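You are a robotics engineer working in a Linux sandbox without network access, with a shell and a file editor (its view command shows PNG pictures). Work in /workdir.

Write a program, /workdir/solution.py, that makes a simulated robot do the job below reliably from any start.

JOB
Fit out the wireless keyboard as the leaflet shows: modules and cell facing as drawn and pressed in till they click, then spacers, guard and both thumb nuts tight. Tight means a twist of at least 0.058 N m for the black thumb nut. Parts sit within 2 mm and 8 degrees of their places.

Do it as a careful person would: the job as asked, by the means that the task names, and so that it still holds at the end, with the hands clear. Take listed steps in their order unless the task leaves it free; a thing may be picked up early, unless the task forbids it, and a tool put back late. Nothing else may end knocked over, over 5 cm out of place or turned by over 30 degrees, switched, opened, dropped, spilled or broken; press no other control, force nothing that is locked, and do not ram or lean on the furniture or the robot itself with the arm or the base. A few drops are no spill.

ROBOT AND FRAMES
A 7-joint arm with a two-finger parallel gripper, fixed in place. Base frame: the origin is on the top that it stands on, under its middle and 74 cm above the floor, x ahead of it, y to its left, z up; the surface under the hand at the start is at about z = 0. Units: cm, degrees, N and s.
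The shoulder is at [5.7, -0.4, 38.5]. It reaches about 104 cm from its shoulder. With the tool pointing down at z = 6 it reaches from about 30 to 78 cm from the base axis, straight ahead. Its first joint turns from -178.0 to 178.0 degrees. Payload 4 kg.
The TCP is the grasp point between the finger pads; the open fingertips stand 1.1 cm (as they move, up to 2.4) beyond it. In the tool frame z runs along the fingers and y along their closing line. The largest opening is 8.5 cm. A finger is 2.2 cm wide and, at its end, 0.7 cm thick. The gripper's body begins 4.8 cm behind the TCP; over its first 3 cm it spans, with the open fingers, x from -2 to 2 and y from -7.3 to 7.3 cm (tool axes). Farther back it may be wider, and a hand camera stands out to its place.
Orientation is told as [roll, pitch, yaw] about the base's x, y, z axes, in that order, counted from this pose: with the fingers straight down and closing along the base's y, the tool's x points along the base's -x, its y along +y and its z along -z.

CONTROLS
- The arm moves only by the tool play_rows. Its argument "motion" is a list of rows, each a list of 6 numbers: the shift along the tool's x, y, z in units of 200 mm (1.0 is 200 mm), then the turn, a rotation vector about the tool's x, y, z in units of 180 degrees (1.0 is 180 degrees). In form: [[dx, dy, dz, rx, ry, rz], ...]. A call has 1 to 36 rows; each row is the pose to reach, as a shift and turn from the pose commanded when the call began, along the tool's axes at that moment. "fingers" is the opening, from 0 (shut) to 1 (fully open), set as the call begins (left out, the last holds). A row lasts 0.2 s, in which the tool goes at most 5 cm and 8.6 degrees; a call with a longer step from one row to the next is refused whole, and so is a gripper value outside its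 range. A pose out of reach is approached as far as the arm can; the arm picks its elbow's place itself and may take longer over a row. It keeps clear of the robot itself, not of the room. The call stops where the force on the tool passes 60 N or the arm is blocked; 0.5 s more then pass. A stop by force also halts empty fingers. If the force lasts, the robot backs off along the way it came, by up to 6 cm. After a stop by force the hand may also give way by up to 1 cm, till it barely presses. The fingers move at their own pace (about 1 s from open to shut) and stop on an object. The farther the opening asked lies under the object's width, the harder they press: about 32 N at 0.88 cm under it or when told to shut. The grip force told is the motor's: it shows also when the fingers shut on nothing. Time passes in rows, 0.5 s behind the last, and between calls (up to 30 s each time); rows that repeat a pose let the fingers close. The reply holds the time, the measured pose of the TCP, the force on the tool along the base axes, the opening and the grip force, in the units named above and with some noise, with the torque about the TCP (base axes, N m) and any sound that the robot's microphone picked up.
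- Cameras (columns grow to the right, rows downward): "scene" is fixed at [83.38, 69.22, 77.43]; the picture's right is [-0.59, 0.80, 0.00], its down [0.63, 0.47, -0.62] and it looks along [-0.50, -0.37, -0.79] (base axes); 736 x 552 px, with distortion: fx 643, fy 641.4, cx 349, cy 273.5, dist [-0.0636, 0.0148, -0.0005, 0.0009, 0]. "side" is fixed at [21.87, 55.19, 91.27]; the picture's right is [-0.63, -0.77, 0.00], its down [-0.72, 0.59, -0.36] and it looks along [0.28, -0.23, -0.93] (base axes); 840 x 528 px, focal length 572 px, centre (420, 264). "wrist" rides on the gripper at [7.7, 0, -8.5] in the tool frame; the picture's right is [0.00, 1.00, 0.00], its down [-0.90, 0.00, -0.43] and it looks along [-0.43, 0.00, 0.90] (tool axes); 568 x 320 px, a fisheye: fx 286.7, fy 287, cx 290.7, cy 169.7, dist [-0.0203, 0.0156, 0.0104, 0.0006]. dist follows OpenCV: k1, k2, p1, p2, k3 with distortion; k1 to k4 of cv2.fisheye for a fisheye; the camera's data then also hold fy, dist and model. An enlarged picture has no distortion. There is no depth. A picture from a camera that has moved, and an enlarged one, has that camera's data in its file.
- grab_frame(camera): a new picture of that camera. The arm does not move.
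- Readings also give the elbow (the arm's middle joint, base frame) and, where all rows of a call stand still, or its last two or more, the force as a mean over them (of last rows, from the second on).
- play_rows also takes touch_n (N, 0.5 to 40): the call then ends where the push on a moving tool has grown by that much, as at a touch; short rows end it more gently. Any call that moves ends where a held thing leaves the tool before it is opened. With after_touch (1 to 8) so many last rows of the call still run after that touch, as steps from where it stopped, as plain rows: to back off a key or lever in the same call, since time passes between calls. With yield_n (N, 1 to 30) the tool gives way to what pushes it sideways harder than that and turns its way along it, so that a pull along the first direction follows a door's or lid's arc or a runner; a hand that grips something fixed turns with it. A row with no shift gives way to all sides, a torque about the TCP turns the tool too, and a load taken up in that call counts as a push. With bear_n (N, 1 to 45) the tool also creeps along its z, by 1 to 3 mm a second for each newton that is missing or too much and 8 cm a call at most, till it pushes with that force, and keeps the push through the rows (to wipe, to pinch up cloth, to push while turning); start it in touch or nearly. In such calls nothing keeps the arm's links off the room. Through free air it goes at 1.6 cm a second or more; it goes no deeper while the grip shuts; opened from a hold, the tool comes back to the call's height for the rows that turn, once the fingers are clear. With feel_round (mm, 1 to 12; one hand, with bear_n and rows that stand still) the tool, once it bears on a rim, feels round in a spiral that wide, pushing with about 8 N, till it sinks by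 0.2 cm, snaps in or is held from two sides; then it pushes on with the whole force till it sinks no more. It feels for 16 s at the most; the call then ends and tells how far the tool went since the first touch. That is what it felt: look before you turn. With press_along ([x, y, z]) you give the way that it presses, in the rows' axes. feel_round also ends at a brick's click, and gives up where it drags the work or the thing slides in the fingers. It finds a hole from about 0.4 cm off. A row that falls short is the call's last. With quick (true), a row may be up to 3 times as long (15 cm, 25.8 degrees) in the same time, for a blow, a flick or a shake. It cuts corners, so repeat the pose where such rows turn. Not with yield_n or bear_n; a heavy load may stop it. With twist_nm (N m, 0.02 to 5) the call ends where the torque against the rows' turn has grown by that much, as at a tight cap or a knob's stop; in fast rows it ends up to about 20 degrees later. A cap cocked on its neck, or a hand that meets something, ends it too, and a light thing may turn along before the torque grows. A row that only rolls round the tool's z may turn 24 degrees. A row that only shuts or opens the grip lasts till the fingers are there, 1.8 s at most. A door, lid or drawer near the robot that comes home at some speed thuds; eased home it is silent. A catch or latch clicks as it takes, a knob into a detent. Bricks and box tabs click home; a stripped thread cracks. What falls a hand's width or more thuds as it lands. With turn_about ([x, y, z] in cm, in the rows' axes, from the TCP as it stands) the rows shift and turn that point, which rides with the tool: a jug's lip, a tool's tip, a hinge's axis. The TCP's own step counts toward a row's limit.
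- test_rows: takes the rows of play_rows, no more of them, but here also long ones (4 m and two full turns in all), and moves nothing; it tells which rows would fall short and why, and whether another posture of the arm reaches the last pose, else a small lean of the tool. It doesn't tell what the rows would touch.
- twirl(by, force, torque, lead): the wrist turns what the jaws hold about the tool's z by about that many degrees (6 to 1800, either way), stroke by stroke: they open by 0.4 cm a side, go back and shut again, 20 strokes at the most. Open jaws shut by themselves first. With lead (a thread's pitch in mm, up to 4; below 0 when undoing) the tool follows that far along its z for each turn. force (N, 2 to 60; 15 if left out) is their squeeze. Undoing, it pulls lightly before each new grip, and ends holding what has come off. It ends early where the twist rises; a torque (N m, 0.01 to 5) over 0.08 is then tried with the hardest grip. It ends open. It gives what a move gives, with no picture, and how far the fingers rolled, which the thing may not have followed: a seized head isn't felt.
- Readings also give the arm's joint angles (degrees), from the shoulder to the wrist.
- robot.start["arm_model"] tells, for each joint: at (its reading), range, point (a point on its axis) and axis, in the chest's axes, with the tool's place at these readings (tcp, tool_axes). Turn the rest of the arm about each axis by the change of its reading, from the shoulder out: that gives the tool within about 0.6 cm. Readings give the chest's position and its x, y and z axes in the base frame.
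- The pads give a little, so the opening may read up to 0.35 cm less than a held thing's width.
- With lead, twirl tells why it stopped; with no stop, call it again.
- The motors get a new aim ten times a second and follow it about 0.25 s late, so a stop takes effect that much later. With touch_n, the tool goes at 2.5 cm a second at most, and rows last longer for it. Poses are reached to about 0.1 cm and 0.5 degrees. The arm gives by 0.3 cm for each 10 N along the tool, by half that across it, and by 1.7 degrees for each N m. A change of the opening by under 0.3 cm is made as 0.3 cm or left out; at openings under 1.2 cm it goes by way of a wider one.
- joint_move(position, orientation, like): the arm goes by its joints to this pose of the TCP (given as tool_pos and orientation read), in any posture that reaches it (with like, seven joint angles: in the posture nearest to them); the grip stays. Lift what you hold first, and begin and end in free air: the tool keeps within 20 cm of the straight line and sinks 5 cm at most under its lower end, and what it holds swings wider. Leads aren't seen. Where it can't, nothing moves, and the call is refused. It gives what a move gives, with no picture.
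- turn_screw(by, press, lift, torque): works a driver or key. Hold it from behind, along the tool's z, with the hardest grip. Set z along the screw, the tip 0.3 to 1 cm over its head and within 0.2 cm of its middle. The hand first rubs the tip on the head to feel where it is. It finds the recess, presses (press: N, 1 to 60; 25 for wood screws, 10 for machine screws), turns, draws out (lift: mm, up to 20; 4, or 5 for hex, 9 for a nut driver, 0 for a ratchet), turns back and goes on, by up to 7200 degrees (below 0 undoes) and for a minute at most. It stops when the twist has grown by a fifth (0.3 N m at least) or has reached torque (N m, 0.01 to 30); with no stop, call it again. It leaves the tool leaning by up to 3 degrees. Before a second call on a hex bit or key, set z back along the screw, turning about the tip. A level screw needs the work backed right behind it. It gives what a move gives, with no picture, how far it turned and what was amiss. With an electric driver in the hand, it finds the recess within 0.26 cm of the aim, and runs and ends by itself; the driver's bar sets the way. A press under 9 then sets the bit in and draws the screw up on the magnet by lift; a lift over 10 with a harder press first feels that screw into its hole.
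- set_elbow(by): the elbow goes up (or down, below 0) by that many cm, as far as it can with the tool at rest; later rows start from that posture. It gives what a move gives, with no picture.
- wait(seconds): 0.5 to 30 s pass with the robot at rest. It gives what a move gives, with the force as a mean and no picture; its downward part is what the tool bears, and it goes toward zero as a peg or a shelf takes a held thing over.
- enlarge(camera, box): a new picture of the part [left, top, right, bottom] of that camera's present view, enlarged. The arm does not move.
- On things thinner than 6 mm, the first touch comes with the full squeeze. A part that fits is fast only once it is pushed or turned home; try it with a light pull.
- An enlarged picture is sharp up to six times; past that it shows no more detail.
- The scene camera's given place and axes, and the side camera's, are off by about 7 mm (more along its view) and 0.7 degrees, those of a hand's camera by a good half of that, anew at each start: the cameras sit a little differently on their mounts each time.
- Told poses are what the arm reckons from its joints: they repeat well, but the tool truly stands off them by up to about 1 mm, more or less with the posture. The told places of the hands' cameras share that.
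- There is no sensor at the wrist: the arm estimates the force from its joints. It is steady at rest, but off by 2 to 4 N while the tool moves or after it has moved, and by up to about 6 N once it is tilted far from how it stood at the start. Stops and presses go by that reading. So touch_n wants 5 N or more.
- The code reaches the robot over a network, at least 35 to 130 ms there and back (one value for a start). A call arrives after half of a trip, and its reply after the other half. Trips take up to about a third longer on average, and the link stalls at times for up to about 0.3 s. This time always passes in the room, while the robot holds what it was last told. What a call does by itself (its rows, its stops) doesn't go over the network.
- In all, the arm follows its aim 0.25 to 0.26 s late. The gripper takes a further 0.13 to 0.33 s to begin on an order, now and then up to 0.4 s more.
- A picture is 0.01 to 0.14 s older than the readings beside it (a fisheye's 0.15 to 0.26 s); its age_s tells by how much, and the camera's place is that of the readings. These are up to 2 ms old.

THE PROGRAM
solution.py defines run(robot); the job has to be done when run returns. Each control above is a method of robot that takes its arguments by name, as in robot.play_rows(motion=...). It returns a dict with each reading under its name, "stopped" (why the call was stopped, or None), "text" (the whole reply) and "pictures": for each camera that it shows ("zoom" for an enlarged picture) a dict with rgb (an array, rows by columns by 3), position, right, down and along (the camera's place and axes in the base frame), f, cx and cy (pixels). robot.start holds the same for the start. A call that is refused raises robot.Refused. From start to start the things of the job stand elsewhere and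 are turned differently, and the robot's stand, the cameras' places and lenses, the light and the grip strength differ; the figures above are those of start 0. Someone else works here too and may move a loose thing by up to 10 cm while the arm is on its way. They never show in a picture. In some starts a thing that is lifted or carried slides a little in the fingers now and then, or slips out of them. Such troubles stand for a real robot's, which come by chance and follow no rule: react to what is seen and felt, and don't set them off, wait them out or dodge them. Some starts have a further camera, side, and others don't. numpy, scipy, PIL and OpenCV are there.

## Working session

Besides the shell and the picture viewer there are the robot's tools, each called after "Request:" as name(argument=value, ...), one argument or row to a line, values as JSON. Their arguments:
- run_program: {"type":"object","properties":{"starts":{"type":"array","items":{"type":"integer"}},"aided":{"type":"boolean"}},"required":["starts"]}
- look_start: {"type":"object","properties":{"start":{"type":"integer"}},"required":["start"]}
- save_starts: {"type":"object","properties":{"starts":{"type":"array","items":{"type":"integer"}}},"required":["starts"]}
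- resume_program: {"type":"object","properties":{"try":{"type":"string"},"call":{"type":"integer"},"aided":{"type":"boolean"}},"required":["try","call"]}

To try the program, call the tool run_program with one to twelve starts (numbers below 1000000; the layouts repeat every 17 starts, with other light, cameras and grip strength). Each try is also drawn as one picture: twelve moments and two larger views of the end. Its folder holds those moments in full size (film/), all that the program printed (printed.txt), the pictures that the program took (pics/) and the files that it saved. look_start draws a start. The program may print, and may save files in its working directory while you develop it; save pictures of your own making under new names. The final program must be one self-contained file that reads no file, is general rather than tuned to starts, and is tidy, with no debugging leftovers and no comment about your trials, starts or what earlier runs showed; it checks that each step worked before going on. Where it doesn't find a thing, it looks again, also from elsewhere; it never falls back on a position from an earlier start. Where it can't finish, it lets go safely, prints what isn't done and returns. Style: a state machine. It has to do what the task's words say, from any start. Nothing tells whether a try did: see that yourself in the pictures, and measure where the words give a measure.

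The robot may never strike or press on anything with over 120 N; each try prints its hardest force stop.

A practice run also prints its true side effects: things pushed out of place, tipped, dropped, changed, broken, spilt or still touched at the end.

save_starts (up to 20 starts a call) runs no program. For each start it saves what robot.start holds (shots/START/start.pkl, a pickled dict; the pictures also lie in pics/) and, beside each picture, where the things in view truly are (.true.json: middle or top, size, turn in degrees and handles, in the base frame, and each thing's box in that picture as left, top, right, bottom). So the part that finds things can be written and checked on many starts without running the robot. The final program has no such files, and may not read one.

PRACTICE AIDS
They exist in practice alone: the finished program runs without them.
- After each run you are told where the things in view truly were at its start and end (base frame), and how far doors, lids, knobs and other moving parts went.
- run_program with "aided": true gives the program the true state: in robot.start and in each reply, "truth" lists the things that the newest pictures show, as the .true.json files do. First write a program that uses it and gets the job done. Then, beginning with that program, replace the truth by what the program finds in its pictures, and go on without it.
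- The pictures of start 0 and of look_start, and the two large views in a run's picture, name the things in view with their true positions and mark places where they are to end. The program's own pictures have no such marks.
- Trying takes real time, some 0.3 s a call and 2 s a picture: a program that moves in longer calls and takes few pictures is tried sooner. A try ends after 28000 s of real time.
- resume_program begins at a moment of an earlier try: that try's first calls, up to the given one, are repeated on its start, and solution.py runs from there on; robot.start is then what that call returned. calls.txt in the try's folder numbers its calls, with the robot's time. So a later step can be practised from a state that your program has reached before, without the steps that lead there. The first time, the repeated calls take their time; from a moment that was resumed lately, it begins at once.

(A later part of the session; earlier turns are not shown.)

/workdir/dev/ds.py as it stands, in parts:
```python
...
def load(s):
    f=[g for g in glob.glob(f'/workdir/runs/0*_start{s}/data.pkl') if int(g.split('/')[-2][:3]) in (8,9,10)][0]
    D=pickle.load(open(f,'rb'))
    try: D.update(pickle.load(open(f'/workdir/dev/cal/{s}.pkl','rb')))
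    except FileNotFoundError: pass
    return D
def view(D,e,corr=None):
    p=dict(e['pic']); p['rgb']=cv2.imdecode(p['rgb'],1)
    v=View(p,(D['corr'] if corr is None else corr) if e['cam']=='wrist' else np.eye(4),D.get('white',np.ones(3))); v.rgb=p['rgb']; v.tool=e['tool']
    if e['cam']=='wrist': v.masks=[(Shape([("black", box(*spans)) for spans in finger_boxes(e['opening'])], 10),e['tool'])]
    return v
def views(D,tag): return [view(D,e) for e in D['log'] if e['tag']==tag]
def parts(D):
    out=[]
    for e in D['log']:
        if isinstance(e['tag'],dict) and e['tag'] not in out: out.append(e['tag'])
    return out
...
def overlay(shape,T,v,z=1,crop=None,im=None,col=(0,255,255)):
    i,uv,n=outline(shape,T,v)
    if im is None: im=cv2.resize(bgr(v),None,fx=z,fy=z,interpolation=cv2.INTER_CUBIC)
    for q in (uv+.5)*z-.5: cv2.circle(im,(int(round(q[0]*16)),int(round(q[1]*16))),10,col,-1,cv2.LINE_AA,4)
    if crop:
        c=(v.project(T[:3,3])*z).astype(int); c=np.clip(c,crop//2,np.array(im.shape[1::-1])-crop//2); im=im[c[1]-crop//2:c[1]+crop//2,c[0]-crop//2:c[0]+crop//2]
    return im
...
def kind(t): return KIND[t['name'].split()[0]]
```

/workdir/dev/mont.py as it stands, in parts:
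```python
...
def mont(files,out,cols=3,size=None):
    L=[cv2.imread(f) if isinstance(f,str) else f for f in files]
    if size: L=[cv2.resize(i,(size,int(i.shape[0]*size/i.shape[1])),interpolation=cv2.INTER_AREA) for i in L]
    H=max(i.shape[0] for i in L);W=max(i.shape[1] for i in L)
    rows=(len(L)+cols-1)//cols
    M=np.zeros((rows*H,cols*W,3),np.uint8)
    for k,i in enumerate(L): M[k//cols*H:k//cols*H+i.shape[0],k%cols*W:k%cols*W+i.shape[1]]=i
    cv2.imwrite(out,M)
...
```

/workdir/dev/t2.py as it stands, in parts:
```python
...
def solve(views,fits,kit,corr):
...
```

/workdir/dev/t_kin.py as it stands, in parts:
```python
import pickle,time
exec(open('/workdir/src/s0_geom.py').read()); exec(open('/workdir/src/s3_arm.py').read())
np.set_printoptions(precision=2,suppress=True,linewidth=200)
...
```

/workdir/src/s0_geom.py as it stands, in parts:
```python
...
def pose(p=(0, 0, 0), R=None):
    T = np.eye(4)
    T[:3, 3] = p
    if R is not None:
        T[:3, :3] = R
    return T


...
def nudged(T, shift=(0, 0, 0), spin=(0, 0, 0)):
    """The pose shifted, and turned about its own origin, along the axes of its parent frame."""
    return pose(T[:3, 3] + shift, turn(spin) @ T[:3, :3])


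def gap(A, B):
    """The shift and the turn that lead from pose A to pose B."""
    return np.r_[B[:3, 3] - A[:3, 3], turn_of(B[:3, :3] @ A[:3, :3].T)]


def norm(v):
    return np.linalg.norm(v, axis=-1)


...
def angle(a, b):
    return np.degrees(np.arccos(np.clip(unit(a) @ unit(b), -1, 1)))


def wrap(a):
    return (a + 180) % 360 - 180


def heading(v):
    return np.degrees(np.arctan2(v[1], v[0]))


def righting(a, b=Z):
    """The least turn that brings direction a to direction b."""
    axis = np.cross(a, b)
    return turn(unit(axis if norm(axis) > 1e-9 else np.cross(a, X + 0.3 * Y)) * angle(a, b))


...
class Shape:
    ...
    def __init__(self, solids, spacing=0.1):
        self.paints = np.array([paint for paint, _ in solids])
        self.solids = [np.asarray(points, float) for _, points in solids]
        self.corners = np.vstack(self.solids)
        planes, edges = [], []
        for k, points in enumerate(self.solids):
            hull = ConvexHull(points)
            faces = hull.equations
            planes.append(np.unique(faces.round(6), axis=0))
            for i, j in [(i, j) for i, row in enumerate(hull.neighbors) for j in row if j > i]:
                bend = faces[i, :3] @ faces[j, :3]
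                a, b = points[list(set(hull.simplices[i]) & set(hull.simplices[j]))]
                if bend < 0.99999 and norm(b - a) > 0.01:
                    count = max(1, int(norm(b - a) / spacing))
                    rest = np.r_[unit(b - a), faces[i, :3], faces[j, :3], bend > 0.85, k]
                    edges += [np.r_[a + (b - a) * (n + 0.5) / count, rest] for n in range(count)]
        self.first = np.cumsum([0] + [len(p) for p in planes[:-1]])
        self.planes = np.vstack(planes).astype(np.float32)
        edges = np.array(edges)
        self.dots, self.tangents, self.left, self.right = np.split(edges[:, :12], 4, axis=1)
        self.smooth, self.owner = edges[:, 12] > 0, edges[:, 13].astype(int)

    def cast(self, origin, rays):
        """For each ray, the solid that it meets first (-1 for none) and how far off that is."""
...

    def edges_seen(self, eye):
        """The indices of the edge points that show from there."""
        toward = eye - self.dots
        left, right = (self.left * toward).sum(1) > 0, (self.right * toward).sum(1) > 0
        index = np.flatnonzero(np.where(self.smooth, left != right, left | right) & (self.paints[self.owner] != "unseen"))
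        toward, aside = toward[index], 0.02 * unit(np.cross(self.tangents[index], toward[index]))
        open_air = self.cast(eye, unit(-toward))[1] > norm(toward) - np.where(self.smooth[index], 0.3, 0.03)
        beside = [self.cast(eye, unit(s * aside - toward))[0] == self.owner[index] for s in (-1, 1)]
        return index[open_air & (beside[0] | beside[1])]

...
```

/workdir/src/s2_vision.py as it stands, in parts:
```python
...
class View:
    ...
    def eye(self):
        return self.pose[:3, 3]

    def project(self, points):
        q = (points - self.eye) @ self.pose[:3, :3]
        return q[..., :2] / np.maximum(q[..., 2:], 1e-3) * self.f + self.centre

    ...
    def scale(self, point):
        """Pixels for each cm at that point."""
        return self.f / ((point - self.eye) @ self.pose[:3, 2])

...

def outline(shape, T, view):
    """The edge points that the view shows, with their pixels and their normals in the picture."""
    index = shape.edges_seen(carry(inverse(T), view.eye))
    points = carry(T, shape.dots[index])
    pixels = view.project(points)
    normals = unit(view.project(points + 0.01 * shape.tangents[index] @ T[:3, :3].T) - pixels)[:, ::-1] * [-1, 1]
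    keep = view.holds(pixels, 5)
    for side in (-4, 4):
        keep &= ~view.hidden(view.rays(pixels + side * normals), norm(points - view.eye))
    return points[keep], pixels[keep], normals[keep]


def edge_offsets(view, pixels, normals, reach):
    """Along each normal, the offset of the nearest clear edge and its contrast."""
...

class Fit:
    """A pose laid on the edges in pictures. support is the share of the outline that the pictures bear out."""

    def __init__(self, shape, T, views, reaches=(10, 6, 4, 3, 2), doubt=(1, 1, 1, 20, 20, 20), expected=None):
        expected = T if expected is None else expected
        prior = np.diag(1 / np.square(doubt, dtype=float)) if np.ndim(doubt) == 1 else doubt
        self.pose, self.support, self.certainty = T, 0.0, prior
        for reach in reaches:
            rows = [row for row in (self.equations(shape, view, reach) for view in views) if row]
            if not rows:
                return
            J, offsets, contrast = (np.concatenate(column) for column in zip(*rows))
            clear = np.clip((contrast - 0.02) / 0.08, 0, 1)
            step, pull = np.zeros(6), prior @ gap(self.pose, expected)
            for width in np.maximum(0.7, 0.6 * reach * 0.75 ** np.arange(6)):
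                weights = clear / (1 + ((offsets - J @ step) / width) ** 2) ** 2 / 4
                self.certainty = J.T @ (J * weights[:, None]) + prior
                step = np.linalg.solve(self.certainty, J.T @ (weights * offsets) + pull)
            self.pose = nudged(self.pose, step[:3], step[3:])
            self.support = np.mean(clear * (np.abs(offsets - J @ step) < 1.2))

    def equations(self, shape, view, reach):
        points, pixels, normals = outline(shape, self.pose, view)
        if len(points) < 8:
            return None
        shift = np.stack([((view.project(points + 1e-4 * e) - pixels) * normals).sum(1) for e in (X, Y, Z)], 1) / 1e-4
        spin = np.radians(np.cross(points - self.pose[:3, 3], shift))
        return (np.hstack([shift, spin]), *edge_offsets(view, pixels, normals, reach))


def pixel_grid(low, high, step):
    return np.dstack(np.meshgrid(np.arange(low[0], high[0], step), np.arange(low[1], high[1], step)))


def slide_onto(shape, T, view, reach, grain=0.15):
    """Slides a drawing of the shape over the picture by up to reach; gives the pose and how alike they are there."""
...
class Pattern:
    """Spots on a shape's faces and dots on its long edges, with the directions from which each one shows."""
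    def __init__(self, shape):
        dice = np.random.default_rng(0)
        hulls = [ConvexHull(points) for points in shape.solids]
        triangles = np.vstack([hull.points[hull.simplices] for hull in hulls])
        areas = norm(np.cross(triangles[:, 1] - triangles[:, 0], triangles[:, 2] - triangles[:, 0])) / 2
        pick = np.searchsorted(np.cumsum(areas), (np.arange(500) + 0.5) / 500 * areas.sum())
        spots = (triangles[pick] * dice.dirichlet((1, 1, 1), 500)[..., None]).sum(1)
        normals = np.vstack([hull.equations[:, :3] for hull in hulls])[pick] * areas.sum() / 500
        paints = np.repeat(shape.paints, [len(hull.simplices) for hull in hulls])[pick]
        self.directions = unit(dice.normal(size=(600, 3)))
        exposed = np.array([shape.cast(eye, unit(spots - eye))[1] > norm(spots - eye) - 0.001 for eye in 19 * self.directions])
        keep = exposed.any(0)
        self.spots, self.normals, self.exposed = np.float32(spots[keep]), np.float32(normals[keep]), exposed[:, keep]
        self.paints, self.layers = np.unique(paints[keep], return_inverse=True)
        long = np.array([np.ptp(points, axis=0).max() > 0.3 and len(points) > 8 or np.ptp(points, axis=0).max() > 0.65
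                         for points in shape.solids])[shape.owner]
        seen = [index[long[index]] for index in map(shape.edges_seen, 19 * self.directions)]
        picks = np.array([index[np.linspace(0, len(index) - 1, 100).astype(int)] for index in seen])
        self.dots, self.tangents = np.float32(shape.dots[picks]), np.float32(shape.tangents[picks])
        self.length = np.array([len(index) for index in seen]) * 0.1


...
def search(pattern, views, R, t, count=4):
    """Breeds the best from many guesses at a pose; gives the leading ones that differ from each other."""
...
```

```bash
cd /workdir && python3 - <<'EOF'
p='src/s0_geom.py'; s=open(p).read()
s=s.replace('''        self.smooth, self.owner = edges[:, 12] > 0, edges[:, 13].astype(int)
''','''        self.smooth, self.owner = edges[:, 12] > 0, edges[:, 13].astype(int)
        self.bold = np.array([norm(np.ptp(points, axis=0)) > 0.65 for points in self.solids])[self.owner]
''')
s=s.replace('''    def edges_seen(self, eye):
        """The indices of the edge points that show from there."""''','''    def edges_seen(self, eye, fine=True):
        """The indices of the edge points that show from there; those of tiny solids only if fine."""''')
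s=s.replace('''left | right) & (self.paints[self.owner] != "unseen"))''','''left | right) & (self.bold | fine)
                               & (self.paints[self.owner] != "unseen"))''')
open(p,'w').write(s)
p='src/s2_vision.py'; s=open(p).read()
s=s.replace('def outline(shape, T, view):','def outline(shape, T, view, fine=True):').replace('view.eye))\n    points = carry','view.eye), fine)\n    points = carry')
a=s.index('class Fit'); b=s.index('def pixel_grid')
s=s[:a]+'''class Fit:
    """A pose laid on the edges in pictures. support is the share of the outline that the pictures bear out."""

    def __init__(self, shape, T, views, reaches=(10, 6, 4, 3, 2), doubt=(1, 1, 1, 20, 20, 20)):
        play = [PLAY * view.scale(T[:3, 3]) if len(views) > 1 else 1e-3 for view in views for _ in "uv"]
        prior = np.diag(1 / np.square(np.r_[doubt, play]))
        self.pose, self.support, self.certainty = T, 0.0, prior[:6, :6]
        self.slips = np.zeros((len(views), 2))
        for reach in reaches:
            J, offsets, contrast = (np.concatenate(column) for column in zip(*(
                self.equations(shape, view, k, reach) for k, view in enumerate(views))))
            if len(J) < 10:
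                return
            clear = np.clip((contrast - 0.02) / 0.08, 0, 1)
            step, pull = np.zeros(len(prior)), prior @ np.r_[gap(self.pose, T), -self.slips.ravel()]
            for width in np.maximum(0.7, 0.6 * reach * 0.75 ** np.arange(6)):
                weights = clear / (1 + ((offsets - J @ step) / width) ** 2) ** 2 / 4
                normal = J.T @ (J * weights[:, None]) + prior
                step = np.linalg.solve(normal, J.T @ (weights * offsets) + pull)
            self.pose, self.certainty = nudged(self.pose, step[:3], step[3:6]), normal[:6, :6]
            self.slips += step[6:].reshape(-1, 2)
            self.support = np.mean(clear * (np.abs(offsets - J @ step) < 1.2))

    def equations(self, shape, view, k, reach):
        points, pixels, normals = outline(shape, self.pose, view, reach < 6)
        if not len(points):
            return np.zeros((0, 6 + self.slips.size)), [], []
        shift = np.stack([((view.project(points + 1e-4 * e) - pixels) * normals).sum(1) for e in (X, Y, Z)], 1) / 1e-4
        spin = np.radians(np.cross(points - self.pose[:3, 3], shift))
        slip = np.kron(np.eye(len(self.slips))[k], normals)
        return (np.hstack([shift, spin, slip]), *edge_offsets(view, pixels + self.slips[k], normals, reach))

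PLAY=0.02

'''+s[b:]
a=s.index('        long = np.array'); b=s.index('        picks = ')
s=s[:a]+'        seen = [shape.edges_seen(eye, False) for eye in 19 * self.directions]\n'+s[b:]
s=s.replace('dice.normal(size=(600, 3))','dice.normal(size=(400, 3))')
open(p,'w').write(s)
EOF
cat > dev/t8.py <<'EOF'
exec(open('/workdir/dev/ds.py').read())
rng=np.random.default_rng(1)
RESTS=dict(blue=[Z,-Z],red=[Z,-Z],purple=[Z,-Z],cell=[],spacer=[Z,-Z],nut=[Z,-Z])
for k in sys.argv[1].split(','):
  t0=time.time(); pat=Pattern(SHAPES[k]); print(k,'pattern',time.time()-t0,len(pat.spots)); ims=[]; out={}
  for st in range(17):
    D=load(st)
    for t in parts(D):
        if kind(t)!=k: continue
        V=views(D,t)[:int(sys.argv[2])]; c=np.array(t['centre'])+rng.normal(size=3)*0.25; t0=time.time()
        n=8000; R=Rotation.random(n,random_state=0).as_matrix(); tt=c+rng.normal(size=(n,3))*0.3
        H=search(pat,V,R,tt); t1=time.time()
        F=[]
        for m,T in H:
            F.append(Fit(SHAPES[k],T,V,(12,8,6,4,3,2)))
            for up in RESTS[k]:
                u=T[:3,:3]@up
                if angle(u,Z)<35:
                    T2=pose(T[:3,3],righting(u)@T[:3,:3])
                    f=Fit(SHAPES[k],T2,V,(12,8,6,4),(1,1,1,.1,.1,20)); F.append(Fit(SHAPES[k],f.pose,V,(4,3,2)))
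        f=max(F,key=lambda f:f.support); T=f.pose; out[st,str(t['centre'])]=T
        e=(t['tilt']-angle(T[:3,2],Z)) if k!='cell' else angle(T[:3,1],Z)-90
        print(st,'tilt',t['tilt'],'err',round(e),'yaw',round(wrap(heading(T[:3,1])-90-t['yaw'])),(T[:3,3]-t['centre']).round(2),[round(float(m),1) for m,_ in H],np.array([f.support for f in F]).round(2),round(t1-t0,1),round(time.time()-t1,1))
        ims+=[cv2.resize(overlay(SHAPES[k],T,v,1,400),(240,240),interpolation=cv2.INTER_AREA) for v in V[:2]]
  mont(ims,f'/workdir/v/{k}.png',8); pickle.dump(out,open(f'/workdir/dev/cal/{k}.pkl','wb'))
EOF
export OMP_NUM_THREADS=1 OPENBLAS_NUM_THREADS=1; (python3 dev/t8.py blue,red 2 > /tmp/o1 2>&1 &  python3 dev/t8.py purple,cell 2 > /tmp/o2 2>&1; wait); cat /tmp/o1 /tmp/o2
```

```text
blue pattern 3.0600085258483887 400
0 tilt 0 err 0 yaw 0 [0.02 0.08 0.34] [8.1, 5.3, 4.9, 4.2] [0.83 0.68 0.34 0.32 0.2  0.29 0.24] 0.8 1.1
1 tilt 0 err -1 yaw 0 [ 0.   -0.02  0.21] [13.1, 11.9, 8.8, 8.8] [0.54 0.59 0.65 0.73 0.41 0.26 0.47 0.69] 0.7 1.3
2 tilt 0 err 0 yaw 0 [0.04 0.04 0.31] [14.6, 9.3, 9.1, 9.0] [0.79 0.79 0.31 0.73 0.69 0.28 0.25] 0.7 1.0
3 tilt 0 err -3 yaw 0 [0.01 0.08 0.21] [8.2, 7.7, 6.6, 6.5] [0.42 0.28 0.61 0.43 0.23 0.23 0.45 0.27] 0.6 1.2
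4 tilt 0 err -1 yaw 0 [ 0.02 -0.05  0.3 ] [13.5, 10.6, 8.7, 8.1] [0.89 0.89 0.58 0.89 0.32 0.24 0.71 0.7 ] 0.6 1.2
5 tilt 0 err 0 yaw 0 [-0.09  0.11  0.27] [13.9, 13.4, 11.1, 10.9] [0.89 0.57 0.89 0.57 0.34 0.32 0.31 0.29] 0.7 1.2
6 tilt 0 err 0 yaw 0 [0.04 0.01 0.27] [11.3, 8.6, 6.8, 6.1] [0.9  0.68 0.47 0.68 0.3  0.27 0.29 0.34] 0.6 1.2
7 tilt 173 err 4 yaw 0 [-0.17 -0.08 -0.33] [13.6, 12.8, 10.6, 9.8] [0.4  0.39 0.59 0.4  0.36 0.27 0.52 0.47] 0.6 1.2
8 tilt 0 err 0 yaw 0 [0.09 0.05 0.29] [13.4, 10.5, 9.2, 8.0] [0.88 0.88 0.39 0.88 0.43 0.88 0.46 0.72] 0.6 1.2
9 tilt 0 err 0 yaw 0 [0.01 0.06 0.27] [13.2, 11.2, 9.1, 8.7] [0.94 0.94 0.94 0.94 0.43 0.94 0.73 0.73] 0.7 1.3
10 tilt 173 err 3 yaw 180 [ 0.04  0.03 -0.47] [11.8, 11.8, 11.1, 8.9] [0.51 0.37 0.45 0.44 0.33 0.35 0.25 0.41] 0.6 1.3
11 tilt 0 err 0 yaw 0 [-0.02 -0.04  0.33] [12.5, 10.8, 10.2, 9.2] [0.92 0.92 0.92 0.92 0.32 0.92 0.29 0.32] 0.6 1.2
12 tilt 0 err 0 yaw 0 [-0.05  0.01  0.27] [11.7, 10.9, 9.0, 8.0] [0.92 0.92 0.92 0.92 0.32 0.32 0.29 0.29] 0.7 1.2
13 tilt 0 err 0 yaw 0 [0.05 0.04 0.24] [12.5, 7.8, 6.9, 6.2] [0.89 0.73 0.55 0.45 0.29 0.27 0.65 0.67] 0.6 1.2
14 tilt 0 err 0 yaw 0 [0.04 0.08 0.25] [14.1, 12.0, 10.7, 8.3] [0.79 0.68 0.4  0.68 0.4  0.41 0.3  0.29] 0.6 1.2
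15 tilt 0 err 0 yaw 0 [ 0.   -0.    0.28] [7.4, 6.6, 5.7, 3.7] [0.84 0.67 0.44 0.51 0.35 0.38 0.26 0.31] 0.6 1.2
16 tilt 0 err 0 yaw 0 [0.08 0.01 0.26] [12.8, 9.9, 6.8, 6.7] [0.67 0.86 0.36 0.51 0.3  0.34 0.27 0.3 ] 0.7 1.2
red pattern 1.0496718883514404 380
0 tilt 0 err 0 yaw 0 [0.04 0.1  0.34] [11.2, 7.1, 6.7, 6.5] [0.92 0.91 0.91 0.91 0.53 0.91 0.81 0.81] 0.7 0.5
1 tilt 0 err 0 yaw 0 [-0.05 -0.    0.33] [10.9, 7.4, 7.1, 5.5] [0.87 0.87 0.38 0.87 0.75 0.75 0.35 0.36] 0.6 0.5
2 tilt 180 err 0 yaw -180 [ 0.02 -0.03 -0.23] [10.8, 10.1, 9.3, 7.1] [0.82 0.83 0.82 0.82 0.43 0.82 0.64 0.81] 0.6 0.5
3 tilt 0 err 0 yaw 0 [-0.06  0.11  0.32] [8.4, 5.8, 5.8, 5.7] [0.86 0.86 0.77 0.77 0.36 0.55 0.33 0.38] 0.6 0.5
4 tilt 0 err -1 yaw 0 [-0.01  0.03  0.34] [8.6, 6.9, 5.4, 5.1] [0.82 0.82 0.41 0.31 0.33 0.82 0.37 0.39] 0.6 0.5
5 tilt 0 err 0 yaw 0 [ 0.03 -0.07  0.29] [10.4, 7.3, 6.6, 5.8] [0.94 0.94 0.94 0.94 0.84 0.84 0.38 0.41] 0.6 0.5
6 tilt 0 err 0 yaw -1 [ 0.13 -0.02  0.36] [9.8, 8.1, 8.1, 7.6] [0.57 0.57 0.38 0.34 0.38 0.56 0.38 0.38] 0.7 0.5
7 tilt 0 err 0 yaw 0 [-0.05 -0.04  0.29] [9.8, 6.0, 5.9, 4.7] [0.83 0.82 0.5  0.51 0.83 0.82 0.37 0.37] 0.6 0.5
8 tilt 0 err -1 yaw 0 [0.05 0.01 0.41] [8.8, 5.1, 5.0, 4.8] [0.89 0.88 0.34 0.33 0.41 0.43 0.81 0.81] 0.7 0.5
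9 tilt 9 err 0 yaw 0 [-0.06  0.11  0.35] [11.1, 7.8, 7.1, 7.0] [0.86 0.52 0.56 0.66 0.76 0.51 0.33 0.35] 0.6 0.5
10 tilt 0 err 0 yaw 0 [0.02 0.   0.32] [9.4, 6.9, 6.4, 6.4] [0.73 0.72 0.38 0.59 0.29 0.32 0.29 0.32] 0.6 0.5
11 tilt 0 err -1 yaw 0 [ 0.01 -0.04  0.32] [8.4, 5.0, 5.0, 5.0] [0.87 0.87 0.79 0.8  0.29 0.24 0.42 0.42] 0.6 0.5
12 tilt 45 err 0 yaw 0 [-0.14  0.15  0.12] [5.2, 3.3, 1.8, 1.8] [0.84 0.76 0.25 0.25] 0.7 0.2
13 tilt 0 err 0 yaw 0 [-0.   -0.04  0.24] [12.3, 10.3, 9.8, 8.7] [0.86 0.86 0.86 0.86 0.86 0.86 0.75 0.75] 0.6 0.5
14 tilt 0 err -1 yaw 0 [0.12 0.09 0.2 ] [7.1, 4.2, 4.0, 3.3] [0.73 0.49 0.38 0.36 0.6  0.48 0.4  0.6 ] 0.7 0.5
15 tilt 0 err -1 yaw 0 [0.04 0.03 0.26] [11.4, 7.7, 6.9, 6.7] [0.86 0.86 0.76 0.76 0.35 0.35 0.36 0.36] 0.6 0.5
16 tilt 0 err 0 yaw 1 [ 0.06 -0.03  0.32] [7.8, 5.0, 4.5, 4.3] [0.87 0.87 0.35 0.62 0.33 0.6  0.35 0.62] 0.7 0.5
purple pattern 1.0278527736663818 316
0 tilt 180 err 0 yaw 0 [-0.03  0.1  -0.32] [13.3, 13.3, 10.6, 10.4] [0.88 0.86 0.88 0.86 0.5  0.86 0.37 0.86] 0.6 0.5
1 tilt 0 err -1 yaw 0 [-0.03  0.07  0.22] [14.0, 12.4, 10.1, 10.0] [0.75 0.69 0.38 0.49 0.39 0.59 0.58 0.61] 0.5 0.4
2 tilt 0 err -2 yaw -1 [-0.08 -0.02  0.18] [12.1, 10.0, 9.2, 8.9] [0.67 0.74 0.37 0.54 0.51 0.43 0.51] 0.6 0.4
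3 tilt 0 err 0 yaw -1 [-0.02  0.05  0.28] [14.8, 11.5, 10.5, 9.8] [0.8  0.8  0.35 0.53 0.27 0.45 0.38 0.27] 0.6 0.4
4 tilt 69 err 1 yaw 0 [ 0.07 -0.25  0.04] [5.3, 5.0, 3.5, 3.1] [0.48 0.38 0.33 0.16] 0.6 0.2
5 tilt 32 err 0 yaw 0 [-0.13  0.02  0.3 ] [6.7, 4.4, 3.7, 3.4] [0.81 0.22 0.42 0.2  0.41 0.2  0.46 0.21] 0.6 0.4
6 tilt 0 err 0 yaw -1 [0.01 0.04 0.25] [12.5, 7.7, 6.2, 6.1] [0.78 0.78 0.59 0.6  0.25 0.2  0.28] 0.6 0.4
7 tilt 0 err 0 yaw 0 [-0.03 -0.02  0.29] [14.8, 9.6, 9.6, 7.8] [0.77 0.77 0.51 0.53 0.33 0.37 0.38 0.47] 0.6 0.4
8 tilt 0 err -1 yaw 0 [-0.03  0.04  0.3 ] [13.3, 8.9, 8.6, 8.2] [0.64 0.62 0.35 0.34 0.45 0.54 0.37 0.41] 0.6 0.4
9 tilt 180 err 0 yaw 180 [-0.01 -0.04 -0.26] [15.3, 14.6, 10.7, 10.0] [0.76 0.6  0.77 0.6  0.49 0.6  0.77 0.6 ] 0.6 0.5
10 tilt 180 err 1 yaw 180 [ 0.    0.04 -0.36] [13.5, 13.0, 11.0, 9.5] [0.69 0.69 0.73 0.71 0.5  0.58 0.77 0.7 ] 0.6 0.5
11 tilt 180 err 1 yaw 1 [-0.   -0.01 -0.38] [12.7, 12.3, 11.2, 11.1] [0.87 0.87 0.87 0.87 0.39 0.87 0.87 0.87] 0.6 0.5
12 tilt 0 err -1 yaw -1 [ 0.03 -0.03  0.26] [12.4, 8.7, 6.2, 6.1] [0.9  0.9  0.66 0.7  0.4  0.36 0.36] 0.6 0.4
13 tilt 0 err -1 yaw 0 [ 0.01 -0.05  0.22] [17.6, 12.7, 12.5, 8.9] [0.75 0.76 0.56 0.56 0.54 0.76 0.31 0.57] 0.6 0.4
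14 tilt 0 err -1 yaw 0 [0.06 0.13 0.28] [15.2, 10.5, 10.1, 8.7] [0.78 0.75 0.54 0.56 0.77 0.56 0.7  0.54] 0.6 0.4
15 tilt 5 err 0 yaw 0 [ 0.01 -0.09  0.19] [17.3, 12.8, 12.2, 10.9] [0.85 0.53 0.41 0.39 0.6  0.46 0.34 0.39] 0.6 0.4
16 tilt 0 err 0 yaw 0 [ 0.01 -0.    0.24] [12.5, 8.7, 8.3, 6.3] [0.86 0.79 0.42 0.48 0.66 0.67 0.25] 0.6 0.4
cell pattern 0.29735469818115234 400
0 tilt 0 err 0 yaw 0 [ 0.07 -0.01  0.03] [11.1, 10.8, 10.8, 10.8] [0.47 0.47 0.46 0.51] 0.7 0.1
1 tilt 0 err 0 yaw 0 [-0.08  0.02 -0.08] [13.2, 13.1, 12.9, 12.8] [0.65 0.66 0.66 0.67] 0.6 0.1
2 tilt 0 err 0 yaw 0 [ 0.11 -0.05  0.13] [10.3, 10.3, 10.3, 10.3] [0.67 0.69 0.68 0.66] 0.6 0.1
3 tilt 0 err 1 yaw -1 [-0.03  0.08  0.01] [10.9, 10.7, 10.5, 10.4] [0.58 0.59 0.6  0.59] 0.7 0.1
4 tilt 0 err 0 yaw 0 [0.03 0.   0.09] [12.1, 12.0, 12.0, 12.0] [0.65 0.63 0.63 0.58] 0.6 0.1
5 tilt 0 err 0 yaw 0 [-0.04  0.07 -0.01] [11.9, 11.8, 11.7, 11.6] [0.66 0.65 0.68 0.67] 0.6 0.1
6 tilt 0 err 1 yaw -1 [ 0.   -0.06  0.01] [11.9, 11.8, 11.6, 11.5] [0.7  0.66 0.59 0.63] 0.6 0.1
7 tilt 0 err 0 yaw 0 [-0.06 -0.03  0.02] [11.8, 11.1, 11.1, 11.0] [0.64 0.49 0.47 0.49] 0.6 0.1
8 tilt 0 err 0 yaw 0 [-0.04  0.04 -0.03] [11.7, 11.5, 11.5, 11.4] [0.48 0.54 0.62 0.56] 0.6 0.1
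9 tilt 0 err -1 yaw 1 [-0.06 -0.08  0.23] [12.4, 12.2, 12.1, 12.0] [0.59 0.59 0.55 0.61] 0.7 0.1
10 tilt 0 err 0 yaw 0 [0.12 0.06 0.08] [10.9, 10.7, 10.6, 10.6] [0.63 0.64 0.66 0.64] 0.6 0.1
11 tilt 0 err 0 yaw 0 [-0.09  0.01  0.01] [12.1, 12.0, 11.9, 11.8] [0.6  0.6  0.69 0.54] 0.6 0.1
12 tilt 0 err 0 yaw 0 [ 0.01  0.   -0.08] [10.4, 10.4, 10.2, 10.2] [0.68 0.69 0.66 0.66] 0.6 0.1
13 tilt 0 err 0 yaw 0 [ 0.03 -0.02  0.08] [11.3, 11.3, 11.2, 11.1] [0.58 0.53 0.59 0.59] 0.6 0.1
14 tilt 0 err 0 yaw 0 [ 0.05  0.05 -0.07] [12.3, 12.2, 12.1, 12.1] [0.57 0.65 0.58 0.66] 0.6 0.1
15 tilt 0 err 0 yaw 0 [ 0.15  0.08 -0.18] [11.7, 11.5, 11.4, 11.3] [0.54 0.48 0.57 0.56] 0.7 0.1
16 tilt 0 err 0 yaw 0 [-0.04  0.02 -0.15] [11.7, 11.7, 11.6, 11.6] [0.58 0.64 0.62 0.65] 0.7 0.1
```

```bash
cd /workdir && export OMP_NUM_THREADS=1 OPENBLAS_NUM_THREADS=1; (python3 dev/t8.py spacer 2 > /tmp/o1 2>&1 &  python3 dev/t8.py nut 2 > /tmp/o2 2>&1; wait); cat /tmp/o1 /tmp/o2 | cut -c1-130
```

```text
spacer pattern 0.14385557174682617 371
0 tilt 0 err 0 yaw -30 [ 0.07  0.03 -0.01] [4.2, 4.2, 4.2, 4.2] [0.87 0.87 0.87 0.87 0.87 0.87 0.87 0.87] 0.7 0.1
0 tilt 0 err 0 yaw -90 [0.04 0.08 0.02] [3.2, 3.2, 3.2, 3.1] [0.85 0.84 0.83 0.83 0.84 0.84 0.85 0.83] 0.7 0.1
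1 tilt 0 err -180 yaw 30 [-0.02  0.01  0.05] [4.7, 4.7, 4.7, 4.7] [0.97 0.97 0.97 0.97 0.97 0.97 0.97 0.97] 0.7 0.1
1 tilt 0 err -180 yaw -90 [-0.07  0.03  0.02] [4.2, 4.1, 4.1, 4.1] [0.95 0.95 0.95 0.96 0.95 0.95 0.95 0.95] 0.7 0.1
2 tilt 90 err 0 yaw 89 [ 0.02 -0.01  0.09] [6.3, 6.3, 6.3, 6.2] [0.98 0.98 0.98 0.98] 0.6 0.1
2 tilt 0 err -180 yaw 150 [ 0.11 -0.02  0.11] [4.3, 4.2, 4.2, 4.2] [0.95 0.95 0.96 0.96 0.96 0.96 0.96 0.96] 0.7 0.1
3 tilt 0 err 0 yaw -90 [-0.04  0.03 -0.02] [3.7, 3.6, 3.6, 3.5] [0.79 0.79 0.77 0.77 0.78 0.78 0.79 0.79] 0.7 0.1
3 tilt 0 err -180 yaw -30 [-0.08  0.06 -0.01] [2.7, 2.6, 2.6, 2.5] [0.74 0.73 0.74 0.73 0.75 0.74 0.74 0.73] 0.7 0.1
4 tilt 0 err 0 yaw 30 [ 0.03 -0.16  0.1 ] [3.8, 3.8, 3.8, 3.7] [0.76 0.76 0.77 0.77 0.76 0.76 0.76 0.76] 0.7 0.1
4 tilt 0 err -180 yaw -90 [ 0.02 -0.02 -0.09] [3.0, 3.0, 2.9, 2.9] [0.77 0.77 0.77 0.77 0.78 0.78 0.78 0.78] 0.7 0.1
5 tilt 52 err 0 yaw -162 [-0.09  0.    0.09] [5.8, 5.6, 5.6, 5.5] [0.94 0.94 0.94 0.94] 0.7 0.1
5 tilt 0 err -1 yaw 30 [-0.1  -0.03 -0.06] [4.3, 4.2, 4.2, 4.2] [0.86 0.87 0.91 0.91 0.89 0.84 0.89 0.9 ] 0.7 0.1
6 tilt 0 err 0 yaw 30 [ 0.02  0.01 -0.13] [3.6, 3.6, 3.6, 3.6] [0.79 0.79 0.79 0.79 0.79 0.79 0.79 0.79] 0.7 0.1
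6 tilt 0 err -1 yaw 90 [-0.05  0.09 -0.13] [3.4, 3.3, 3.2, 3.1] [0.68 0.65 0.68 0.64 0.69 0.65 0.62 0.65] 0.7 0.1
7 tilt 0 err 0 yaw -90 [-0.02 -0.01 -0.15] [3.7, 3.6, 3.6, 3.5] [0.71 0.72 0.69 0.69 0.71 0.71 0.7  0.7 ] 0.6 0.1
7 tilt 0 err -180 yaw -30 [-0.07  0.   -0.01] [3.9, 3.9, 3.8, 3.7] [0.85 0.85 0.86 0.86 0.86 0.86 0.86 0.86] 0.6 0.1
8 tilt 0 err 0 yaw -30 [0.09 0.05 0.28] [2.7, 2.6, 2.4, 2.4] [0.45 0.49 0.62 0.62 0.47 0.48 0.63 0.52] 0.6 0.1
8 tilt 0 err 0 yaw 30 [0.04 0.03 0.01] [3.7, 3.7, 3.7, 3.6] [0.86 0.86 0.86 0.86 0.86 0.82 0.83 0.83] 0.6 0.1
9 tilt 0 err 0 yaw 30 [ 0.01 -0.   -0.01] [5.0, 4.9, 4.8, 4.8] [0.92 0.92 0.91 0.91 0.91 0.91 0.91 0.91] 0.6 0.1
9 tilt 0 err 0 yaw 30 [-0.08  0.   -0.04] [4.0, 4.0, 4.0, 3.9] [0.88 0.88 0.88 0.88 0.88 0.89 0.89 0.88] 0.6 0.1
10 tilt 0 err 0 yaw 90 [ 0.13  0.02 -0.06] [2.6, 2.5, 2.5, 2.5] [0.87 0.87 0.87 0.87 0.86 0.86 0.87 0.87] 0.6 0.1
10 tilt 0 err 0 yaw 30 [ 0.12  0.04 -0.01] [3.9, 3.9, 3.8, 3.7] [0.84 0.84 0.84 0.84 0.84 0.84 0.84 0.84] 0.6 0.1
11 tilt 0 err 0 yaw -90 [0.02 0.   0.06] [3.5, 3.5, 3.5, 3.5] [0.83 0.83 0.83 0.83 0.83 0.83 0.83 0.83] 0.6 0.1
11 tilt 0 err 0 yaw -150 [ 0.05  0.02 -0.06] [3.5, 3.4, 3.3, 3.3] [0.82 0.82 0.82 0.82 0.81 0.81 0.81 0.81] 0.6 0.1
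12 tilt 0 err 0 yaw 149 [ 0.07 -0.02 -0.11] [2.9, 2.9, 2.9, 2.9] [0.64 0.62 0.61 0.64 0.6  0.61 0.61 0.63] 0.6 0.1
12 tilt 0 err 0 yaw -30 [-0.02  0.02  0.02] [2.0, 2.0, 2.0, 1.9] [0.85 0.85 0.85 0.86 0.85 0.85 0.85 0.85] 0.7 0.1
13 tilt 0 err 0 yaw 28 [ 0.05  0.08 -0.33] [2.7, 2.5, 2.5, 2.5] [0.55 0.27 0.54 0.28 0.42 0.27 0.55 0.27] 0.6 0.1
13 tilt 0 err 0 yaw -89 [ 0.02 -0.04 -0.07] [3.9, 3.9, 3.9, 3.9] [0.79 0.79 0.78 0.78 0.79 0.8  0.79 0.79] 0.6 0.1
14 tilt 0 err 0 yaw 150 [ 0.09  0.03 -0.06] [3.4, 3.4, 3.3, 3.3] [0.82 0.82 0.83 0.84 0.81 0.81 0.83 0.83] 0.6 0.1
14 tilt 0 err 0 yaw 150 [ 0.05  0.08 -0.07] [4.4, 4.3, 4.3, 4.3] [0.84 0.84 0.85 0.85 0.84 0.84 0.84 0.84] 0.6 0.1
15 tilt 0 err 0 yaw -90 [0.09 0.06 0.1 ] [3.2, 3.2, 3.2, 3.2] [0.87 0.87 0.86 0.86 0.86 0.86 0.86 0.86] 0.6 0.1
15 tilt 90 err 0 yaw 90 [ 0.05 -0.    0.  ] [7.0, 6.9, 6.8, 6.7] [0.96 0.96 0.96 0.95] 0.6 0.0
16 tilt 0 err 0 yaw 30 [ 0.08  0.08 -0.02] [4.5, 4.4, 4.4, 4.3] [0.84 0.84 0.84 0.84 0.84 0.84 0.84 0.84] 0.6 0.1
16 tilt 0 err 0 yaw -150 [ 0.09 -0.04  0.1 ] [4.1, 4.0, 3.9, 3.9] [0.82 0.81 0.82 0.82 0.82 0.82 0.82 0.82] 0.6 0.1
nut pattern 0.26517748832702637 357
0 tilt 0 err -1 yaw -33 [0.06 0.01 0.13] [6.0, 5.9, 5.8, 5.8] [0.61 0.58 0.58 0.57 0.62 0.6  0.58 0.61] 0.6 0.1
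0 tilt 0 err -1 yaw -6 [-0.    0.01  0.15] [4.4, 4.4, 4.4, 4.3] [0.57 0.55 0.57 0.45 0.58 0.46 0.58 0.46] 0.6 0.1
1 tilt 0 err -1 yaw 59 [ 0.   -0.    0.19] [4.0, 3.9, 3.8, 3.8] [0.6  0.6  0.59 0.56 0.56 0.59 0.6  0.55] 0.6 0.1
1 tilt 0 err -1 yaw 88 [-0.05  0.    0.17] [6.0, 6.0, 6.0, 6.0] [0.63 0.61 0.61 0.61 0.6  0.62 0.64 0.6 ] 0.6 0.1
2 tilt 0 err -1 yaw -150 [ 0.09 -0.09  0.29] [6.1, 6.0, 5.9, 5.8] [0.61 0.59 0.6  0.6  0.61 0.65 0.63 0.63] 0.6 0.1
2 tilt 0 err -1 yaw 152 [-0.03 -0.11  0.28] [5.9, 5.9, 5.8, 5.8] [0.66 0.65 0.66 0.66 0.66 0.66 0.67 0.67] 0.6 0.1
3 tilt 0 err -1 yaw 85 [-0.02  0.01  0.12] [4.0, 4.0, 4.0, 3.9] [0.53 0.57 0.59 0.58 0.56 0.55 0.54 0.57] 0.6 0.1
3 tilt 0 err -2 yaw 30 [-0.06  0.03  0.08] [4.0, 3.4, 2.8, 2.7] [0.56 0.57 0.54 0.57 0.56 0.55 0.2 ] 0.6 0.1
4 tilt 0 err -1 yaw -33 [ 0.1  -0.04  0.14] [5.5, 5.5, 5.5, 5.5] [0.53 0.51 0.52 0.52 0.53 0.53 0.52 0.53] 0.6 0.1
4 tilt 0 err -1 yaw -48 [0.05 0.09 0.07] [5.3, 5.3, 5.3, 5.3] [0.56 0.57 0.57 0.56 0.55 0.57 0.54 0.53] 0.6 0.1
5 tilt 0 err -2 yaw 24 [-0.02  0.09  0.17] [6.1, 6.0, 6.0, 5.9] [0.6  0.57 0.58 0.63 0.63 0.6  0.63 0.61] 0.6 0.1
5 tilt 0 err -2 yaw 103 [-0.02  0.12  0.16] [3.3, 3.3, 3.1, 3.1] [0.53 0.49 0.52 0.47 0.52 0.48 0.59 0.52] 0.6 0.1
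6 tilt 0 err -3 yaw -3 [0.06 0.01 0.15] [4.2, 4.1, 4.0, 4.0] [0.51 0.46 0.55 0.53 0.56 0.53 0.52 0.53] 0.6 0.1
6 tilt 0 err -1 yaw -120 [-0.02  0.07  0.08] [5.4, 5.4, 5.4, 5.4] [0.57 0.54 0.57 0.53 0.56 0.56 0.6  0.56] 0.7 0.1
7 tilt 90 err 63 yaw 169 [-0.16 -0.06 -0.17] [4.0, 3.9, 3.9, 3.9] [0.32 0.36 0.34 0.43 0.3  0.34] 0.7 0.1
7 tilt 0 err -1 yaw 86 [-0.06 -0.01  0.16] [4.7, 4.7, 4.7, 4.7] [0.56 0.58 0.57 0.56 0.56 0.57 0.56 0.58] 0.7 0.1
8 tilt 0 err 0 yaw 56 [0.   0.04 0.26] [5.3, 5.3, 5.2, 5.2] [0.62 0.6  0.6  0.61 0.62 0.6  0.6  0.6 ] 0.6 0.1
8 tilt 0 err -1 yaw -96 [0.02 0.04 0.24] [6.2, 6.2, 6.1, 6.1] [0.62 0.62 0.64 0.6  0.66 0.64 0.63 0.66] 0.6 0.1
9 tilt 0 err -1 yaw 41 [ 0.01 -0.01  0.15] [5.1, 4.3, 4.2, 4.1] [0.58 0.57 0.57 0.57 0.25 0.28] 0.6 0.1
9 tilt 0 err -2 yaw -172 [0.01 0.03 0.08] [5.2, 5.2, 5.1, 5.1] [0.54 0.57 0.54 0.6  0.59 0.57 0.58 0.56] 0.6 0.1
10 tilt 0 err -1 yaw 70 [0.05 0.06 0.23] [4.4, 4.3, 4.3, 4.3] [0.61 0.63 0.59 0.59 0.6  0.59 0.59 0.59] 0.6 0.1
10 tilt 0 err -1 yaw -128 [0.12 0.09 0.06] [6.3, 6.3, 6.2, 6.2] [0.62 0.63 0.61 0.6  0.62 0.62 0.62 0.59] 0.6 0.1
11 tilt 0 err -1 yaw -4 [-0.05 -0.    0.18] [6.0, 6.0, 6.0, 6.0] [0.62 0.63 0.63 0.62 0.63 0.61 0.63 0.62] 0.7 0.1
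11 tilt 0 err -3 yaw -77 [ 0.22  0.13 -0.11] [3.7, 3.7, 3.7, 3.7] [0.36 0.36 0.37 0.37 0.37 0.36 0.39 0.38] 0.6 0.1
12 tilt 0 err -1 yaw -91 [-0.05 -0.08  0.11] [4.4, 4.3, 4.3, 4.3] [0.62 0.62 0.63 0.61 0.62 0.6  0.62 0.61] 0.6 0.1
12 tilt 180 err 1 yaw 138 [-0.02  0.04 -0.27] [5.6, 5.6, 5.5, 5.5] [0.6 0.6 0.6 0.6 0.6 0.6 0.6 0.6] 0.6 0.1
13 tilt 0 err -2 yaw 59 [ 0.04 -0.    0.05] [5.3, 5.2, 5.2, 5.2] [0.5  0.44 0.51 0.44 0.51 0.45 0.49 0.45] 0.6 0.1
13 tilt 0 err 0 yaw 30 [ 0.1  -0.03  0.22] [5.0, 4.9, 4.9, 4.9] [0.64 0.64 0.65 0.66 0.64 0.64 0.64 0.65] 0.6 0.1
14 tilt 90 err 57 yaw 134 [ 0.06  0.07 -0.19] [4.1, 3.9, 3.9, 3.9] [0.34 0.33 0.37 0.33 0.37 0.34 0.33 0.34] 0.6 0.1
14 tilt 0 err -1 yaw -76 [-0.01  0.08  0.3 ] [5.5, 5.5, 5.5, 5.4] [0.55 0.53 0.58 0.51 0.57 0.52 0.56 0.54] 0.6 0.1
15 tilt 0 err -1 yaw 15 [ 0.03 -0.06  0.2 ] [4.9, 4.8, 4.8, 4.8] [0.67 0.65 0.67 0.66 0.66 0.65 0.67 0.65] 0.6 0.1
15 tilt 0 err 0 yaw -171 [ 0.03 -0.08  0.26] [3.2, 3.1, 3.0, 3.0] [0.53 0.42 0.5  0.42 0.47 0.41 0.53 0.34] 0.6 0.1
16 tilt 0 err -1 yaw 173 [-0.01  0.05  0.11] [5.9, 5.9, 5.8, 5.7] [0.62 0.63 0.61 0.59 0.62 0.61 0.62 0.62] 0.6 0.1
16 tilt 0 err -2 yaw 147 [ 0.22 -0.03  0.23] [4.7, 4.7, 4.6, 4.6] [0.4  0.42 0.4  0.47 0.23 0.27 0.25 0.26] 0.6 0.1
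```

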